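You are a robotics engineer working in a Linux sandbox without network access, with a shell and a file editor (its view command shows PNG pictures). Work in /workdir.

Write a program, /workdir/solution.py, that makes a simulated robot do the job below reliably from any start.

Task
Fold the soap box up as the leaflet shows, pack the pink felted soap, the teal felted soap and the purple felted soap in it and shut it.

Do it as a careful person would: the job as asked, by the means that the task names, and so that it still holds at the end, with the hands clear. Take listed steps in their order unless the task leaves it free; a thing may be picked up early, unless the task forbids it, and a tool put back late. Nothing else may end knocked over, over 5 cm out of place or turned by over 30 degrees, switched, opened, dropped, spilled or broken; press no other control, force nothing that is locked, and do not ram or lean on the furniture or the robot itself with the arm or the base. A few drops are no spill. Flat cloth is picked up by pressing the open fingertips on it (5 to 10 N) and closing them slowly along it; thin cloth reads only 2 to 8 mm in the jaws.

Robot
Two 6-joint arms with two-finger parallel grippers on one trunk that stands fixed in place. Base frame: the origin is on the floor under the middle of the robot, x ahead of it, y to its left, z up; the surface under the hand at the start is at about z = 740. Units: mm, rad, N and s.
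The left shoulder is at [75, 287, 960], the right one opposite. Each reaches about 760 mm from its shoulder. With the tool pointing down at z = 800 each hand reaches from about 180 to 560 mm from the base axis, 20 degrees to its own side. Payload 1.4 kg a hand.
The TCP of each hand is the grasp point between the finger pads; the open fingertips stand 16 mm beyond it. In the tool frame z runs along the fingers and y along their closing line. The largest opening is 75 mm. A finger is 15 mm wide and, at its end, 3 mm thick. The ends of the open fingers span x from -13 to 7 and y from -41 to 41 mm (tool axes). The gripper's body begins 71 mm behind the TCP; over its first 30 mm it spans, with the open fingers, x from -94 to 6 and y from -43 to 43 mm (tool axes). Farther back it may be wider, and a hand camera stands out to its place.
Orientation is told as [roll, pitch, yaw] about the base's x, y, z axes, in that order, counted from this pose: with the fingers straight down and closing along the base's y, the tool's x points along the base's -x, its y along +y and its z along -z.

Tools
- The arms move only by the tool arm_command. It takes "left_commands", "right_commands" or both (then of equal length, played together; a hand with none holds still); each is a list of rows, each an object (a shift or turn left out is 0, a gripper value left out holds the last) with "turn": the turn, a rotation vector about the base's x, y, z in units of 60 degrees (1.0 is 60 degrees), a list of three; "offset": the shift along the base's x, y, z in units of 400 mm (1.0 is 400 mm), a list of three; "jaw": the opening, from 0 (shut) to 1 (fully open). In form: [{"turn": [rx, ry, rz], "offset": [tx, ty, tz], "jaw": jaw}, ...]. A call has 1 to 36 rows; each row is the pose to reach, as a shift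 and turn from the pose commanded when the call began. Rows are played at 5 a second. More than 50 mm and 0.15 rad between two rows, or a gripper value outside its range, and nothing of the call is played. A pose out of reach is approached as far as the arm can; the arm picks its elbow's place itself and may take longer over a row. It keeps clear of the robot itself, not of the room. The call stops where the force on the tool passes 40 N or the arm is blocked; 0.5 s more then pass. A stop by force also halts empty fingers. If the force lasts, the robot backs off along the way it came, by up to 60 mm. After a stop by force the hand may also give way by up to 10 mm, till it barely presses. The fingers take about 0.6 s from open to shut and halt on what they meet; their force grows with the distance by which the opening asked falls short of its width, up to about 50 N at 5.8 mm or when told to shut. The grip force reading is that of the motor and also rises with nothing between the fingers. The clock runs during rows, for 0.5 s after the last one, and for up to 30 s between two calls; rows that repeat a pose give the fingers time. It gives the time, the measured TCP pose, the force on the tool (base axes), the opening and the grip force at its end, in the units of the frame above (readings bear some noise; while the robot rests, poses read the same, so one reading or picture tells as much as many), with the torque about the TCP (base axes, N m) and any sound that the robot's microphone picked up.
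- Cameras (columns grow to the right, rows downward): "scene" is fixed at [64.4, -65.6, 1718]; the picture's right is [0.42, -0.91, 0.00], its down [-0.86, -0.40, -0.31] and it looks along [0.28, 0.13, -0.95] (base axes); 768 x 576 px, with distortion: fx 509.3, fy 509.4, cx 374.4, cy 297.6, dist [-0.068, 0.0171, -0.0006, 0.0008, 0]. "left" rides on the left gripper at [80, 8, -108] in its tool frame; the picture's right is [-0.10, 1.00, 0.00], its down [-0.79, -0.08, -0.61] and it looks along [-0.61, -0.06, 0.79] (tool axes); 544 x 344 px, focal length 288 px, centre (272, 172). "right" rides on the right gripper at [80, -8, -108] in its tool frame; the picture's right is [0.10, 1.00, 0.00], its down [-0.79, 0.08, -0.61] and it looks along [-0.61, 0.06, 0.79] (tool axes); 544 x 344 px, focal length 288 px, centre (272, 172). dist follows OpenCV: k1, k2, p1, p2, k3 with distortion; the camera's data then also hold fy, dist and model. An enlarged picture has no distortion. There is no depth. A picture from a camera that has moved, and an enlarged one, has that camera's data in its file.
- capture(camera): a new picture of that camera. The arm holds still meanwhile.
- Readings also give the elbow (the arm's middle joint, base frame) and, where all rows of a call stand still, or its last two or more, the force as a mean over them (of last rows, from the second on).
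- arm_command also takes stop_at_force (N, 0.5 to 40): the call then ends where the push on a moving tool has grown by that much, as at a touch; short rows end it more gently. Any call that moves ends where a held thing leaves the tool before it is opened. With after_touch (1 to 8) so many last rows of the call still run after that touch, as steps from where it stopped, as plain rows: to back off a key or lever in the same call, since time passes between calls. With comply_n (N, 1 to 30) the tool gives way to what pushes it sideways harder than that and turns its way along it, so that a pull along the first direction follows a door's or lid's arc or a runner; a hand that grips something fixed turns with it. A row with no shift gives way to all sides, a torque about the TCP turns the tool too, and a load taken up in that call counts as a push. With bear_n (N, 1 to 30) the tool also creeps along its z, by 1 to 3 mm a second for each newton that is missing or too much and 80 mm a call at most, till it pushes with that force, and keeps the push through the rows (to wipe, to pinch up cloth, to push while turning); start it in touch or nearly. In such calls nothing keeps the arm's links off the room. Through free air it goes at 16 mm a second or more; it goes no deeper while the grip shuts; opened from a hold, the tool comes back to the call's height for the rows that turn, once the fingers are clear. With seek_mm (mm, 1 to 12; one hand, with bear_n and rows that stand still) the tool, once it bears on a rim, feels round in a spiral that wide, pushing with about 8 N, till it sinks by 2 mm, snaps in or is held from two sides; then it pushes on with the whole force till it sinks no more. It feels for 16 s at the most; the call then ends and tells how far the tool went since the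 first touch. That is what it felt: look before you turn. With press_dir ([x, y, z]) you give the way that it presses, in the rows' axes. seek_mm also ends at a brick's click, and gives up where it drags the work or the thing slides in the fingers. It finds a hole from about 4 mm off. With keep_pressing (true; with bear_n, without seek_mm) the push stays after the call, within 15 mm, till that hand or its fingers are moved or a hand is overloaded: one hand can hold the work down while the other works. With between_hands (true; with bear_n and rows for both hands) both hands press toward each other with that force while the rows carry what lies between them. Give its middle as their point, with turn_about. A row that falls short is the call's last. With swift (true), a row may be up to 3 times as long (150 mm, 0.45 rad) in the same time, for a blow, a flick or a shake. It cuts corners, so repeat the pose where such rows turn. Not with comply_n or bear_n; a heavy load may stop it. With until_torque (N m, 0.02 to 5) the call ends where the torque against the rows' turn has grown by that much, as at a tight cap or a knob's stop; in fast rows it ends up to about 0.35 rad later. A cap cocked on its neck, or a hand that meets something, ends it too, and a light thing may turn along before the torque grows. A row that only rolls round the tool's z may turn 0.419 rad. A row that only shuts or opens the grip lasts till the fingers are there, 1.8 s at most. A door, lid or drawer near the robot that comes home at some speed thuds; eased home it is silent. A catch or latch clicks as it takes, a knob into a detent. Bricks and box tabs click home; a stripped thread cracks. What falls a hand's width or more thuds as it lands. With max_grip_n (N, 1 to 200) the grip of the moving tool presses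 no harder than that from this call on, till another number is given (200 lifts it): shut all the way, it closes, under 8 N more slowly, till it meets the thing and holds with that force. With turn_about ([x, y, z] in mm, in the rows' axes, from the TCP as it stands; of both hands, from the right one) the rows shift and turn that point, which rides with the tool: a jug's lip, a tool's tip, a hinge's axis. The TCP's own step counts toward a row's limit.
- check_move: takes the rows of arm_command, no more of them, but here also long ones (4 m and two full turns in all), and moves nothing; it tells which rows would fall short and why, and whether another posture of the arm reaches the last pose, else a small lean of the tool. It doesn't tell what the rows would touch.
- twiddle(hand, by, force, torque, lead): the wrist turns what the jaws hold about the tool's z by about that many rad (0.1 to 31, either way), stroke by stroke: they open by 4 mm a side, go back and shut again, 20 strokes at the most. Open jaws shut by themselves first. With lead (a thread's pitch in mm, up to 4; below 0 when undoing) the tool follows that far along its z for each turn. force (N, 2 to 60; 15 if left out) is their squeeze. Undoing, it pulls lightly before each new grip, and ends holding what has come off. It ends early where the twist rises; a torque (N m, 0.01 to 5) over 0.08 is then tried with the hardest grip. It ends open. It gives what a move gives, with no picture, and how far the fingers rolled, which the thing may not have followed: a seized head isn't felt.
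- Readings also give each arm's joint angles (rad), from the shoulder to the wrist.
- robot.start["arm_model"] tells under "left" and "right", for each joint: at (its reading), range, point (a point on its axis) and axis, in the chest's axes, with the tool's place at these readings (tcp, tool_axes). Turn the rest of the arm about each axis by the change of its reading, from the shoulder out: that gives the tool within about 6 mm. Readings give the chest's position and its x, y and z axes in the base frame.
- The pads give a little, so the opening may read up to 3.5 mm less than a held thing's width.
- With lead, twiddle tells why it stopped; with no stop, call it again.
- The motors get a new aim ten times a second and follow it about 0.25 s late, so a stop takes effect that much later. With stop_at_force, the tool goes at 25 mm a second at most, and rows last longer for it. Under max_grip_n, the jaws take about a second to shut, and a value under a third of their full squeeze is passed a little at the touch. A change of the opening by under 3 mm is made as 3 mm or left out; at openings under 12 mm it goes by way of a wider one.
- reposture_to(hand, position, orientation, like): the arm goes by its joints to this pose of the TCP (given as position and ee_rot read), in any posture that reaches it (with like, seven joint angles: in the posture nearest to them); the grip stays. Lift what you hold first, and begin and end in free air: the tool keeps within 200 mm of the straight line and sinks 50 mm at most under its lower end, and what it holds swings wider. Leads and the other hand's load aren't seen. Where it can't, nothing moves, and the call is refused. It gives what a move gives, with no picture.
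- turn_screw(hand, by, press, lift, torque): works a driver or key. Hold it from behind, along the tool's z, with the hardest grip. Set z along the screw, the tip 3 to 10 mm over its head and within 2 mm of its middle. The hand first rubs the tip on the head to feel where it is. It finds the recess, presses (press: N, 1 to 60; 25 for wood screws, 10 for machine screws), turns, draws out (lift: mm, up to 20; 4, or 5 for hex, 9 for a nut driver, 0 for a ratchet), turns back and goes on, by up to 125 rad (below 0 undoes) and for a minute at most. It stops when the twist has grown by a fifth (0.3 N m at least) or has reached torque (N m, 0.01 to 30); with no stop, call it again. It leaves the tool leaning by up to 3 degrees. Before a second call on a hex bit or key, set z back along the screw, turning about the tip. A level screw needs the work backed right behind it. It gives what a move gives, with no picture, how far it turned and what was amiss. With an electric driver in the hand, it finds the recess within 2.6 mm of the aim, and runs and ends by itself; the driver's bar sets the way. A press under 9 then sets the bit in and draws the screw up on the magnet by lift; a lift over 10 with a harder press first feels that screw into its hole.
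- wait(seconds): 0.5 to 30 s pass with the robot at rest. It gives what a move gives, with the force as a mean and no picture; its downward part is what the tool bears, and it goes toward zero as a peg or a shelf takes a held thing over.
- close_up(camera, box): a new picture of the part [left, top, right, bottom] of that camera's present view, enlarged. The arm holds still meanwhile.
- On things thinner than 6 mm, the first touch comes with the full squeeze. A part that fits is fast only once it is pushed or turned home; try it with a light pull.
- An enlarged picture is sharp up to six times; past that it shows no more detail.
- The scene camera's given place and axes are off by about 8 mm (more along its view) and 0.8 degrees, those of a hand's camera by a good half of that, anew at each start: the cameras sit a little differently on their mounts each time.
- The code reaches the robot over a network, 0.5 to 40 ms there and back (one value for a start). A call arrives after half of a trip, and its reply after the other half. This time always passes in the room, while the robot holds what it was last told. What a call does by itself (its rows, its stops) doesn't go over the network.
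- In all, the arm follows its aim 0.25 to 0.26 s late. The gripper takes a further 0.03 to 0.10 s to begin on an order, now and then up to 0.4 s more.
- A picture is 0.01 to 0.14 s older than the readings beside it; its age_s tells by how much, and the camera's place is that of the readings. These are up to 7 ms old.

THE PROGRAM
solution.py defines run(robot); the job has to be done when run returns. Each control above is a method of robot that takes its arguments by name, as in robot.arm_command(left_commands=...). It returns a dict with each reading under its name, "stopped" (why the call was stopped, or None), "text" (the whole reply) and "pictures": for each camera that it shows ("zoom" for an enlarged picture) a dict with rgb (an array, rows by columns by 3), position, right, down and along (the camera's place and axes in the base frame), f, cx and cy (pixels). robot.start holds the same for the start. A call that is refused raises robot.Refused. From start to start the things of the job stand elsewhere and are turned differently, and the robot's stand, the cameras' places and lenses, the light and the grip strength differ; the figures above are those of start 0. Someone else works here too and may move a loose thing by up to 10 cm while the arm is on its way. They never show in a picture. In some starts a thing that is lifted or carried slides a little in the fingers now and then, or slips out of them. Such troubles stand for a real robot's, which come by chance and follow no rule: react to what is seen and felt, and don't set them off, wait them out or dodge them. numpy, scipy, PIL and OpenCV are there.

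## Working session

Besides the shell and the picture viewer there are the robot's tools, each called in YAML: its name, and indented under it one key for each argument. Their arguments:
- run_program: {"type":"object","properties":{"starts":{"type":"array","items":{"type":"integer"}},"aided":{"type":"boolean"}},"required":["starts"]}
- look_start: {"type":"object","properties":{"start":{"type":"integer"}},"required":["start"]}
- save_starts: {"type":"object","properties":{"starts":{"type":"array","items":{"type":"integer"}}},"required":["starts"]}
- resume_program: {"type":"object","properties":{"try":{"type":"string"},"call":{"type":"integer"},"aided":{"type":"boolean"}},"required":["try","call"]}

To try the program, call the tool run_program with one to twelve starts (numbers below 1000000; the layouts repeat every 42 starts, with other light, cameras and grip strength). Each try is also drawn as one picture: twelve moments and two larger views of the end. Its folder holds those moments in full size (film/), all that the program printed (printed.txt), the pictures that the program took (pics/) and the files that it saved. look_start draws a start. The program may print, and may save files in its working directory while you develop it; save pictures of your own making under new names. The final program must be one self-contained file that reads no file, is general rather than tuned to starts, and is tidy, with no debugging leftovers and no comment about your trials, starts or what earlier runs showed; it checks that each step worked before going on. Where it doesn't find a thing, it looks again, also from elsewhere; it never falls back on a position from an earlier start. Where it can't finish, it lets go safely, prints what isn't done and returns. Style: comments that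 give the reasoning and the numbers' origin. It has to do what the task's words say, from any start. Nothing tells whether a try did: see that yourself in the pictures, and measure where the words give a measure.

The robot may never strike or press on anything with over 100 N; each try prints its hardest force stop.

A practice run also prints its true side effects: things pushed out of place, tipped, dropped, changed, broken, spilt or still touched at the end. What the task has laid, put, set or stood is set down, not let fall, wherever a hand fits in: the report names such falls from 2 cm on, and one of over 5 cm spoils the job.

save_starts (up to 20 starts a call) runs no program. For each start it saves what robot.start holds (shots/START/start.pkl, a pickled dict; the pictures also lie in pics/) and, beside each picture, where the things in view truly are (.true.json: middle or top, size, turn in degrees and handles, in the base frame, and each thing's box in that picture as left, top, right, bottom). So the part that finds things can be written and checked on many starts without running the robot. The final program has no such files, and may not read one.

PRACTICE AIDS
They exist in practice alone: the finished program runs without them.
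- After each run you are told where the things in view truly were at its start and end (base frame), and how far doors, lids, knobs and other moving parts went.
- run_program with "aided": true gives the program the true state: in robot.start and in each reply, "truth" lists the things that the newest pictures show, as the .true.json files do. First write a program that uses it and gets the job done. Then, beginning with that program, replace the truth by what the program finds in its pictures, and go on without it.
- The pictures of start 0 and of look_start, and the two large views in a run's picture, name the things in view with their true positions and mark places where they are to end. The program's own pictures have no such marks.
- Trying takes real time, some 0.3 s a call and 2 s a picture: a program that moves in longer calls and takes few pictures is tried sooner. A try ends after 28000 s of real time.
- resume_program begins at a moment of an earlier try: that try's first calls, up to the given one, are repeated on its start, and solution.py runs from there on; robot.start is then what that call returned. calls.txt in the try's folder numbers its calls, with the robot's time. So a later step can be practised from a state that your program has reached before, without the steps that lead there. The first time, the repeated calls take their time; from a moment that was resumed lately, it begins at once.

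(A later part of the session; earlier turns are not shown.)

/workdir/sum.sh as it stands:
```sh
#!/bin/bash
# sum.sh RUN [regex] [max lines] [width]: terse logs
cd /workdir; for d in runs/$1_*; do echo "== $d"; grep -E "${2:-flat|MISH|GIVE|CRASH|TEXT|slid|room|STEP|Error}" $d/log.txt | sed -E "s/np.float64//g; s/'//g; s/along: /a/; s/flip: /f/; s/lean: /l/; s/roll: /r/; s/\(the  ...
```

run_program:
  starts: [11,0,7,14,18]
  aided: true

```text
start 11: the program ran to its end; ended at 177 s after 111 calls; force stops 0; side effects: none; picture: runs/079_start11/film.png
truly, at the start (base frame, mm): soap box middle [545.0, 94.0, 741.0], turned 29.0 degrees; pink felted soap middle [507.0, -360.0, 755.0], turned 11.0 degrees; soap box inside top [544.0, 96.0, 743.0], turned 29.0 degrees; teal felted soap middle [492.0, -277.0, 755.0], turned 11.0 degrees; purple felted soap middle [476.0, -193.0, 755.0], turned 11.0 degrees; soap box left back ear middle [396.0, 137.0, 741.0], turned to 0.0 degrees (shut 90.0, open 0.0); soap box left side middle [449.0, 41.0, 741.0], turned to 0.0 degrees (shut 90.0, open 0.0); soap box left lid wing middle [352.0, 237.0, 741.0], turned to 0.0 degrees (shut 90.0, open 0.0); soap box left front ear middle [503.0, -57.0, 741.0], turned to -0.0 degrees (shut 90.0, open 0.0); soap box back wall middle [492.0, 191.0, 741.0], turned to -0.0 degrees (shut 90.0, open 0.0); soap box lid middle [441.0, 283.0, 741.0], turned to 0.0 degrees (shut 90.0, open 0.0); soap box front wall middle [598.0, -2.0, 741.0], turned to -0.0 degrees (shut 90.0, open 0.0); soap box wall top middle [611.0, -26.0, 741.0], turned to -0.0 degrees (shut 90.0, open 0.0); soap box lid flap middle [393.0, 371.0, 741.0], turned to 0.0 degrees (shut 90.0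, open 0.0); soap box inner wall middle [624.0, -49.0, 741.0], turned to 0.0 degrees (shut 90.0, open 0.0); soap tray middle [492.0, -277.0, 746.0], turned 11.0 degrees
truly, at the end (base frame, mm): soap box middle [586.0, 102.0, 742.0], turned 26.0 degrees; pink felted soap middle [507.0, -360.0, 755.0], turned 11.0 degrees; soap box inside top [585.0, 104.0, 743.0], turned 26.0 degrees; teal felted soap middle [492.0, -277.0, 755.0], turned 11.0 degrees; purple felted soap middle [476.0, -193.0, 755.0], turned 11.0 degrees; soap box lid flap middle [447.0, 386.0, 742.0], turned to 0.0 degrees (shut 90.0, open 0.0); soap box left lid wing middle [400.0, 254.0, 742.0], turned to 0.0 degrees (shut 90.0, open 0.0); soap tray middle [492.0, -277.0, 746.0], turned 11.0 degrees; soap box lid middle [491.0, 296.0, 741.0], turned to 0.0 degrees (shut 90.0, open 0.0)
truly, parts that move: soap box left back ear turns from 90 (shut) to 0 (open) degrees: 0 at the start, 0 to 0 on the way, -0 at the end; soap box left side turns from 90 (shut) to 0 (open) degrees: 0 at the start, 0 to 79.3 on the way, 38.3 at the end; soap box left lid wing turns from 90 (shut) to 0 (open) degrees: 0 at the start, 0 to 0 on the way, 0 at the end; soap box left front ear turns from 90 (shut) to 0 (open) degrees: -0 at the start, -0 to 0.2 on the way, 0.1 at the end; soap box back wall turns from 90 (shut) to 0 (open) degrees: -0 at the start, -0 to 0.4 on the way, -0 at the end; soap box lid turns from 90 (shut) to 0 (open) degrees: 0 at the start, -0.1 to 0 on the way, 0 at the end; soap box front wall turns from 90 (shut) to 0 (open) degrees: -0 at the start, -0 to 0.2 on the way, 0 at the end; soap box wall top turns from 90 (shut) to 0 (open) degrees: -0 at the start, -0 to -0 on the way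, -0 at the end

start 0: the program ran to its end; ended at 182 s after 102 calls; force stops 1, the hardest at 40 N; side effects: none; picture: runs/079_start0/film.png
truly, at the start (base frame, mm): soap box middle [305.0, 120.0, 741.0], turned 0.0 degrees; pink felted soap middle [297.0, -177.0, 755.0], turned -91.0 degrees; soap box inside top [305.0, 122.0, 743.0], turned 0.0 degrees; teal felted soap middle [382.0, -178.0, 755.0], turned -91.0 degrees; purple felted soap middle [467.0, -179.0, 755.0], turned -91.0 degrees; soap tray middle [382.0, -178.0, 746.0], turned -91.0 degrees; soap box left side middle [195.0, 121.0, 741.0], turned to -0.0 degrees (shut 90.0, open 0.0); soap box inner wall middle [304.0, -43.0, 741.0], turned to 0.0 degrees (shut 90.0, open 0.0); soap box front wall middle [304.0, 10.0, 741.0], turned to -0.0 degrees (shut 90.0, open 0.0); soap box left front ear middle [194.0, 9.0, 741.0], turned to -0.0 degrees (shut 90.0, open 0.0); soap box wall top middle [304.0, -17.0, 741.0], turned to -0.0 degrees (shut 90.0, open 0.0); soap box right front ear middle [414.0, 7.0, 741.0], turned to -0.0 degrees (shut 90.0, open 0.0); soap box back wall middle [305.0, 231.0, 741.0], turned to -0.0 degrees (shut 90.0, open 0.0); soap box right side middle [415.0, 120.0, 741.0], turned to 0.0 degrees (shut 90.0, open 0.0); soap box left back ear middle [195.0, 231.0, 741.0], turned to 0.0 degrees (shut 90.0, open 0.0); soap box right back ear middle [415.0, 229.0, 741.0], turned to 0.0 degrees (shut 90.0, open 0.0)
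truly, at the end (base frame, mm): soap box middle [337.0, 130.0, 742.0], turned 2.0 degrees; pink felted soap middle [297.0, -177.0, 755.0], turned -91.0 degrees; soap box inside top [337.0, 131.0, 743.0], turned 2.0 degrees; teal felted soap middle [382.0, -178.0, 755.0], turned -91.0 degrees; purple felted soap middle [467.0, -179.0, 755.0], turned -91.0 degrees; soap box lid flap middle [325.0, 445.0, 741.0], turned to 0.0 degrees (shut 90.0, open 0.0); soap box left lid wing middle [228.0, 344.0, 742.0], turned to 0.0 degrees (shut 90.0, open 0.0); soap box lid middle [329.0, 345.0, 742.0], turned to -0.0 degrees (shut 90.0, open 0.0); soap box left back ear middle [223.0, 235.0, 742.0], turned to 0.0 degrees (shut 90.0, open 0.0); soap box right lid wing middle [429.0, 352.0, 742.0], turned to 0.0 degrees (shut 90.0, open 0.0); soap box back wall middle [333.0, 240.0, 742.0], turned to 0.0 degrees (shut 90.0, open 0.0); soap box right back ear middle [443.0, 244.0, 742.0], turned to 0.1 degrees (shut 90.0, open 0.0); soap tray middle [382.0, -178.0, 746.0], turned -91.0 degrees; soap box left side middle [227.0, 125.0, 742.0], turned to 0.0 degrees (shut 90.0, open 0.0); napkin basket middle [570.0, -460.0, 765.0], turned -90.0 degrees
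truly, parts that move: soap box left side turns from 90 (shut) to 0 (open) degrees: -0 at the start, -0 to -0 on the way, 0 at the end; soap box inner wall turns from 90 (shut) to 0 (open) degrees: 0 at the start, 0 to 0 on the way, -0 at the end; soap box front wall turns from 90 (shut) to 0 (open) degrees: -0 at the start, -0 to 0.1 on the way, 0.1 at the end; soap box left front ear turns from 90 (shut) to 0 (open) degrees: -0 at the start, -0 to -0 on the way, 0 at the end; soap box wall top turns from 90 (shut) to 0 (open) degrees: -0 at the start, -0 to -0 on the way, -0 at the end; soap box right front ear turns from 90 (shut) to 0 (open) degrees: -0 at the start, -0 to -0 on the way, 0 at the end; soap box back wall turns from 90 (shut) to 0 (open) degrees: -0 at the start, -0 to -0 on the way, 0 at the end; soap box right side turns from 90 (shut) to 0 (open) degrees: 0 at the start, 0 to 0 on the way, 0 at the end

start 7: the program ran to its end; ended at 88 s after 36 calls; force stops 0; side effects: none; picture: runs/079_start7/film.png
truly, at the start (base frame, mm): soap box middle [487.0, 129.0, 741.0], turned 32.0 degrees; pink felted soap middle [469.0, -190.0, 755.0], turned -84.0 degrees; soap box inside top [486.0, 131.0, 743.0], turned 32.0 degrees; teal felted soap middle [554.0, -181.0, 755.0], turned -84.0 degrees; purple felted soap middle [638.0, -172.0, 755.0], turned -84.0 degrees; soap box left back ear middle [336.0, 164.0, 741.0], turned to 0.0 degrees (shut 90.0, open 0.0); soap box left side middle [394.0, 71.0, 741.0], turned to 0.0 degrees (shut 90.0, open 0.0); soap box left lid wing middle [286.0, 261.0, 741.0], turned to 0.0 degrees (shut 90.0, open 0.0); soap box back wall middle [428.0, 223.0, 741.0], turned to -0.0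 degrees (shut 90.0, open 0.0); soap box lid middle [373.0, 312.0, 741.0], turned to -0.0 degrees (shut 90.0, open 0.0); soap box left front ear middle [453.0, -24.0, 741.0], turned to -0.0 degrees (shut 90.0, open 0.0); soap box front wall middle [546.0, 36.0, 741.0], turned to -0.0 degrees (shut 90.0, open 0.0); soap box right back ear middle [522.0, 281.0, 741.0], turned to 0.0 degrees (shut 90.0, open 0.0); soap box wall top middle [560.0, 13.0, 741.0], turned to -0.0 degrees (shut 90.0, open 0.0); soap box lid flap middle [319.0, 397.0, 741.0], turned to 0.0 degrees (shut 90.0, open 0.0); soap box right side middle [580.0, 188.0, 741.0], turned to -0.0 degrees (shut 90.0, open 0.0)
truly, at the end (base frame, mm): soap box middle [487.0, 129.0, 741.0], turned 32.0 degrees; pink felted soap middle [469.0, -190.0, 755.0], turned -84.0 degrees; soap box inside top [486.0, 131.0, 743.0], turned 32.0 degrees; teal felted soap middle [554.0, -181.0, 755.0], turned -84.0 degrees; purple felted soap middle [638.0, -172.0, 755.0], turned -84.0 degrees; soap box lid flap middle [319.0, 397.0, 741.0], turned to 0.0 degrees (shut 90.0, open 0.0); soap box left lid wing middle [286.0, 261.0, 741.0], turned to 0.0 degrees (shut 90.0, open 0.0); soap box lid middle [373.0, 312.0, 741.0], turned to -0.0 degrees (shut 90.0, open 0.0); soap box right lid wing middle [456.0, 368.0, 741.0], turned to 0.0 degrees (shut 90.0, open 0.0); soap box left back ear middle [336.0, 164.0, 741.0], turned to 0.0 degrees (shut 90.0, open 0.0); soap box back wall middle [428.0, 223.0, 741.0], turned to -0.0 degrees (shut 90.0, open 0.0)
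truly, parts that move: soap box left back ear turns from 90 (shut) to 0 (open) degrees: 0 at the start, 0 to 0 on the way, 0 at the end; soap box left side turns from 90 (shut) to 0 (open) degrees: 0 at the start, 0 to 0 on the way, 0 at the end; soap box left lid wing turns from 90 (shut) to 0 (open) degrees: 0 at the start, 0 to 0 on the way, 0 at the end; soap box back wall turns from 90 (shut) to 0 (open) degrees: -0 at the start, -0 to -0 on the way, -0 at the end; soap box lid turns from 90 (shut) to 0 (open) degrees: -0 at the start, -0 to -0 on the way, -0 at the end; soap box left front ear turns from 90 (shut) to 0 (open) degrees: -0 at the start, -0 to -0 on the way, -0 at the end; soap box front wall turns from 90 (shut) to 0 (open) degrees: -0 at the start, -0 to -0 on the way, -0 at the end; soap box right back ear turns from 90 (shut) to 0 (open) degrees: 0 at the start, 0 to 0 on the way, 0 at the end

start 14: the program ran to its end; ended at 98 s after 40 calls; force stops 0; side effects: none; picture: runs/079_start14/film.png
truly, at the start (base frame, mm): soap box middle [487.0, 94.0, 741.0], turned -12.0 degrees; pink felted soap middle [407.0, -402.0, 755.0], turned 6.0 degrees; soap box inside top [488.0, 96.0, 743.0], turned -12.0 degrees; teal felted soap middle [398.0, -317.0, 755.0], turned 6.0 degrees; purple felted soap middle [390.0, -232.0, 755.0], turned 6.0 degrees; soap tray middle [398.0, -317.0, 746.0], turned 6.0 degrees; soap box left front ear middle [356.0, 8.0, 741.0], turned to -0.0 degrees (shut 90.0, open 0.0); soap box left side middle [380.0, 118.0, 741.0], turned to 0.0 degrees (shut 90.0, open 0.0); soap box inner wall middle [452.0, -66.0, 741.0], turned to 0.0 degrees (shut 90.0, open 0.0); soap box wall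 top middle [458.0, -40.0, 741.0], turned to -0.0 degrees (shut 90.0, open 0.0); soap box left back ear middle [404.0, 225.0, 741.0], turned to 0.0 degrees (shut 90.0, open 0.0); soap box front wall middle [463.0, -14.0, 741.0], turned to -0.0 degrees (shut 90.0, open 0.0); soap box back wall middle [511.0, 202.0, 741.0], turned to -0.0 degrees (shut 90.0, open 0.0); soap box right front ear middle [570.0, -39.0, 741.0], turned to -0.0 degrees (shut 90.0, open 0.0); soap box left lid wing middle [436.0, 329.0, 741.0], turned to 0.0 degrees (shut 90.0, open 0.0); soap box right side middle [595.0, 70.0, 741.0], turned to 0.0 degrees (shut 90.0, open 0.0)
truly, at the end (base frame, mm): soap box middle [487.0, 94.0, 741.0], turned -12.0 degrees; pink felted soap middle [407.0, -402.0, 755.0], turned 6.0 degrees; soap box inside top [488.0, 96.0, 743.0], turned -12.0 degrees; teal felted soap middle [398.0, -317.0, 755.0], turned 6.0 degrees; purple felted soap middle [390.0, -232.0, 755.0], turned 6.0 degrees; soap tray middle [398.0, -317.0, 746.0], turned 6.0 degrees
truly, parts that move: soap box left front ear turns from 90 (shut) to 0 (open) degrees: -0 at the start, -0 to -0 on the way, -0 at the end; soap box left side turns from 90 (shut) to 0 (open) degrees: 0 at the start, 0 to 0 on the way, 0 at the end; soap box inner wall turns from 90 (shut) to 0 (open) degrees: 0 at the start, 0 to 0 on the way, 0 at the end; soap box wall top turns from 90 (shut) to 0 (open) degrees: -0 at the start, -0 to -0 on the way, -0 at the end; soap box left back ear turns from 90 (shut) to 0 (open) degrees: 0 at the start, 0 to 0 on the way, 0 at the end; soap box front wall turns from 90 (shut) to 0 (open) degrees: -0 at the start, -0 to -0 on the way, -0 at the end; soap box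 back wall turns from 90 (shut) to 0 (open) degrees: -0 at the start, -0 to -0 on the way, -0 at the end; soap box right front ear turns from 90 (shut) to 0 (open) degrees: -0 at the start, -0 to -0 on the way, -0 at the end

start 18: the program ran to its end; ended at 435 s after 276 calls; force stops 0; side effects: none; picture: runs/079_start18/film.png
truly, at the start (base frame, mm): soap box middle [376.0, 223.0, 741.0], turned 6.0 degrees; pink felted soap middle [392.0, -99.0, 755.0], turned -94.0 degrees; soap box inside top [376.0, 225.0, 743.0], turned 6.0 degrees; teal felted soap middle [477.0, -104.0, 755.0], turned -94.0 degrees; purple felted soap middle [562.0, -109.0, 755.0], turned -94.0 degrees; soap box left side middle [266.0, 212.0, 741.0], turned to 0.0 degrees (shut 90.0, open 0.0); soap box left back ear middle [255.0, 321.0, 741.0], turned to 0.0 degrees (shut 90.0, open 0.0); soap box back wall middle [365.0, 333.0, 741.0], turned to -0.0 degrees (shut 90.0, open 0.0); soap box front wall middle [387.0, 113.0, 741.0], turned to -0.0 degrees (shut 90.0, open 0.0); soap box left front ear middle [278.0, 100.0, 741.0], turned to -0.0 degrees (shut 90.0, open 0.0); soap box wall top middle [390.0, 87.0, 741.0], turned to -0.0 degrees (shut 90.0, open 0.0); soap box right side middle [486.0, 234.0, 741.0], turned to 0.0 degrees (shut 90.0, open 0.0); soap box inner wall middle [393.0, 60.0, 741.0], turned to 0.0 degrees (shut 90.0, open 0.0); soap box right back ear middle [474.0, 343.0, 741.0], turned to 0.0 degrees (shut 90.0, open 0.0); leaflet middle [601.0, 267.0, 888.0], turned -90.0 degrees; soap box right front ear middle [497.0, 122.0, 741.0], turned to -0.0 degrees (shut 90.0, open 0.0)
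truly, at the end (base frame, mm): soap box middle [361.0, 188.0, 742.0], turned -7.0 degrees; pink felted soap middle [392.0, -99.0, 755.0], turned -94.0 degrees; soap box inside top [361.0, 190.0, 743.0], turned -7.0 degrees; teal felted soap middle [477.0, -104.0, 755.0], turned -94.0 degrees; purple felted soap middle [562.0, -109.0, 755.0], turned -94.0 degrees; soap box left lid wing middle [289.0, 418.0, 742.0], turned to 0.0 degrees (shut 90.0, open 0.0); soap box left back ear middle [285.0, 309.0, 765.0], turned to -0.6 degrees (shut 90.0, open 0.0); soap box lid flap middle [401.0, 501.0, 742.0], turned to 0.0 degrees (shut 90.0, open 0.0); soap box lid middle [388.0, 402.0, 741.0], turned to -0.0 degrees (shut 90.0, open 0.0); soap box back wall middle [375.0, 298.0, 742.0], turned to 0.0 degrees (shut 90.0, open 0.0); soap box left side middle [271.0, 200.0, 765.0], turned to 80.8 degrees (shut 90.0, open 0.0); napkin basket middle [520.0, -410.0, 765.0], turned -90.0 degrees; soap box right lid wing middle [488.0, 392.0, 742.0], turned to 0.1 degrees (shut 90.0, open 0.0); soap box right back ear middle [484.0, 283.0, 742.0], turned to 0.0 degrees (shut 90.0, open 0.0)
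truly, parts that move: soap box left side turns from 90 (shut) to 0 (open) degrees: 0 at the start, 0 to 136.2 on the way, 80.8 at the end; soap box left back ear turns from 90 (shut) to 0 (open) degrees: 0 at the start, -4.8 to 0 on the way, -0.6 at the end; soap box back wall turns from 90 (shut) to 0 (open) degrees: -0 at the start, -0.7 to 0.1 on the way, 0 at the end; soap box front wall turns from 90 (shut) to 0 (open) degrees: -0 at the start, -0 to 0.3 on the way, 0 at the end; soap box left front ear turns from 90 (shut) to 0 (open) degrees: -0 at the start, -4.8 to 0.1 on the way, -0.6 at the end; soap box wall top turns from 90 (shut) to 0 (open) degrees: -0 at the start, -0 to -0 on the way, -0 at the end; soap box right side turns from 90 (shut) to 0 (open) degrees: 0 at the start, 0 to 2.4 on the way, 2.2 at the end; soap box inner wall turns from 90 (shut) to 0 (open) degrees: 0 at the start, 0 to 0 on the way, -0 at the end
```

```bash
cd /workdir; ./sum.sh 076 'flat|MISH|GIVE|CRASH|TEXT|room|STEP|Error|swept|back' 26
```

```text
== runs/076_*grep: runs/076_*/log.txt: No such file or directory
```

```bash
cd /workdir; ls -d runs/07[5-9]* runs/08* 2>/dev/null | tr '\n' ' '; cat cfg.json; ./sum.sh 079 'flat|MISH|GIVE|CRASH|TEXT|room|STEP|Error|swept|back|calib|check' 20
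```

```text
runs/075_start0 runs/075_start11 runs/075_start18 runs/075_start25 runs/075_start3 runs/075_start7 runs/079_start0 runs/079_start11 runs/079_start14 runs/079_start18 runs/079_start7 {"last":4}
== runs/079_start0
STEP 0 finding the blank
 calibrate left 33.2 200.6 [-0.6 -0.6 -0.7 -0.4 1.8 0.9] [292.1 116.2]
MISHAP 8 the blank is not where it was
 calibrate left 137.5 165.2 [ 0.7 -0.1 -1.4 5.3 0.9 -0.9] [294.1 131.7]
 calibrate left 117.9 193.8 [ 0.5 0.4 -3.3 4.2 0.8 -3.5] [307.9 114.8]
 calibrate left 116.6 176.4 [ 0.5 0.5 -3.5 4.3 0.8 -3.5] [307.9 114.7]
 calibrate right 209.6 218.0 [-1.6 0.5 1.1 0.9 0.4 -3. ] [305.9 114.8]
 calibrate right 170.2 235.8 [-1.6 0.3 1.2 1.4 0.2 -2.6] [304.9 114.5]
 calibrate right 107.9 123.0 [-1.5 0.3 1.1 1.8 0.2 -2.1] [303.8 113.6]
 check 384.9 429.0
STEP 1 the near side wall
room 1 36.0 22 (array([385., 125.]), -0.3507541552952797)
room 1 36.0 22 (array([385., 125.]), 1.806993943149535)
 TEXT 66 ["left hand out of reach, approached as far as the arm can: row 7 (row 7: the arm would meet the robots body; short by 10
MISHAP 68 a move was cut short
room 1 36.0 22 (array([385., 125.]), 2.1167316303765684)
room 1 36.0 22 (array([385., 125.]), 2.1253597965942803)
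 TEXT 96 [stopped in row 4 (left hand): the force on the tool passed its limit at 40 N 
MISHAP 98 a move was cut short
GIVEUP a move was cut short
== runs/079_start11
STEP 0 finding the blank
 calibrate left 252.7 262.0 [ 0.2 -0.5 0.2 -3.6 0.1 1.7] [560.8 92.7]
 calibrate left 248.2 265.4 [-0.1 -0.5 0.4 -3.7 -0.4 1.1] [561. 94.5]
 calibrate left 230.2 250.8 [ 0.1 -0.4 0.2 -3.3 -0.3 1.7] [559.7 94. ]
 calibrate right 170.5 173.6 [-0.3 1.7 -0.4 -2.3 0.8 -1. ] [556.4 88.9]
 calibrate right 314.8 329.8 [-0.2 1.2 0.2 -1.4 2.2 -0.4] [552.7 83.7]
 calibrate right 157.4 171.4 [-0.5 1.3 -0.1 -1. 2. -0.9] [552.3 82.8]
 check 454.4 460.0
STEP 1 the near side wall
MISHAP 104 a pose is out of reach
room 0 -1000 10.3 None
MISHAP 111 the arms have no room for the near
GIVEUP the arms have no room for the near
== runs/079_start14
STEP 0 finding the blank
 calibrate left 126.2 135.6 [-0.4 0.4 -0. 0.5 0.2 -0.9] [490.5 91.9]
 calibrate left 280.1 306.2 [-0.5 0.7 -0.5 1.8 -0.8 -1.1] [483.3 92. ]
 calibrate left 216.0 234.0 [-0.8 0.7 -0.3 1.8 -0.8 -1.5] [483.3 94. ]
 calibrate right 166.3 241.2 [2.6 0.5 1. 1.7 3.1 3.6] [487.8 93.9]
 calibrate right 16.2 230.8 [ 2.7 0.3 3.4 -2.3 4.5 2.6] [490.7 99. ]
MISHAP 18 the blank is not where it was
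 calibrate left 126.4 136.8 [-0.4 0.3 -0.1 0.6 0.2 -0.9] [490.8 91.9]
 calibrate left 279.7 305.8 [-0.6 0.6 -0.6 1.9 -0.7 -1.2] [483.9 92.8]
 calibrate left 215.0 232.0 [-0.9 0.6 -0.5 1.9 -0.8 -1.7] [484.4 94.7]
 calibrate right 211.3 332.2 [ 1. -4.8 -0.9 8.1 2.9 -2.2] [488.9 98.2]
 calibrate right 100.4 189.2 [ 1.2 -5.3 1.5 5. 3.4 -2.2] [488.3 97.1]
MISHAP 36 the blank is not where it was
GIVEUP the blank is not where it was
== runs/079_start18
STEP 0 finding the blank
 calibrate left 146.0 152.0 [-0.3 0.1 -0.5 1. -0.4 1.8] [375.5 221.5]
 calibrate left 243.4 271.2 [-0.4 -0.2 0.1 1. -0.1 1.8] [372.4 222.4]
 calibrate left 280.0 292.0 [-0.4 -0.1 0.1 0.8 -0.1 1.8] [373.1 222.2]
 calibrate right 302.0 322.0 [-1.5 0.6 0.3 4.1 -0.3 0. ] [371.1 218.8]
 calibrate right 345.2 371.6 [-1.4 0.5 0.5 4.4 -0.5 0. ] [370.9 218.5]
 calibrate right 203.2 223.2 [-1.7 1. -0.4 4.9 -0.6 -0.4] [371. 218.8]
 check 508.3 512.0
STEP 1 the near side wall
room 1 40.0 16.9 (array([370., 185.]), -4.0)
109 flat [30.9 5. ] [ 6.3 13.3] (376 187 -3) near=136 NBE=-3 NFE=-3
125 flat [31. 4.8] [ 4.5 11.2] (381 187 -3) near=136 NBE=-4 NFE=-4
141 flat [29.7 4.5] [2.6 7.9] (388 185 -3) near=120
STEP 2 the far side wall
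room 7 18.0 11.5 (array([355., 185.]), -8.0)
MISHAP 246 the fingers have missed the card
room 8 18.0 22 (array([355., 185.]), -8.0)
MISHAP 271 row 22 steps farther than a row can; nothing moved
 TEXT 272 [left hand out of reach, approached as far as the arm can: row 4 (row 4: joint 4 at its end (1 is at the shoulder); shor
GIVEUP row 22 steps farther than a row can; nothing moved
== runs/079_start7
STEP 0 finding the blank
 calibrate left 184.2 193.8 [ 0.4 -0.1 -0.5 -0.4 1.6 1.3] [491.5 125.6]
 calibrate left 216.1 225.0 [ 0.3 0. -0.3 -0.9 1.7 1. ] [492.6 129.3]
 calibrate left 244.0 261.0 [ 0.3 -0. -0.2 -1. 1.6 1.1] [492.5 129.2]
 calibrate right 127.4 238.0 [ 4. 0.8 0.1 -3.2 5. -2.1] [495.6 126.3]
MISHAP 15 the blank is not where it was
 calibrate left 183.1 193.4 [ 0.6 -0.1 -0.5 -0.2 1.7 1.3] [491.7 126. ]
 calibrate left 226.1 239.0 [ 0.5 -0. -0.3 -0.7 1.5 1.3] [491.8 128.4]
 calibrate left 234.5 253.0 [ 0.5 -0.3 0.2 -1. 1.6 1.4] [490.9 129. ]
 calibrate right 124.7 194.0 [ 2.8 -0.4 -2.2 -2.7 -0.8 -20.3] [488.2 121.3]
 calibrate right 40.0 150.8 [ 2.4 -1. -2. -2.5 -2.5 -21. ] [490.1 125.4]
MISHAP 32 the blank is not where it was
GIVEUP the blank is not where it was
```

```bash
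cd /workdir && wc -l src/* && cat cfg.json && ls runs | tail -8 && cat sum.sh
```

```text
   230 src/a_geom.py
   342 src/b_see.py
   123 src/c_find.py
   381 src/d_move.py
   183 src/e_plan.py
   535 src/f_fold.py
   269 src/g_pack.py
   110 src/h_run.py
  2173 total
{"last":4}
075_start25
075_start3
075_start7
079_start0
079_start11
079_start14
079_start18
079_start7
#!/bin/bash
# sum.sh RUN [regex] [max lines] [width]: terse logs
cd /workdir; for d in runs/$1_*; do echo "== $d"; grep -E "${2:-flat|MISH|GIVE|CRASH|TEXT|slid|room|STEP|Error}" $d/log.txt | sed -E "s/np.float64//g; s/'//g; s/along: /a/; s/flip: /f/; s/lean: /l/; s/roll: /r/; s/\(the readings.*//; s/ +/ /g" | cut -c1-${4:-130} | head -${3:-30}; done
```

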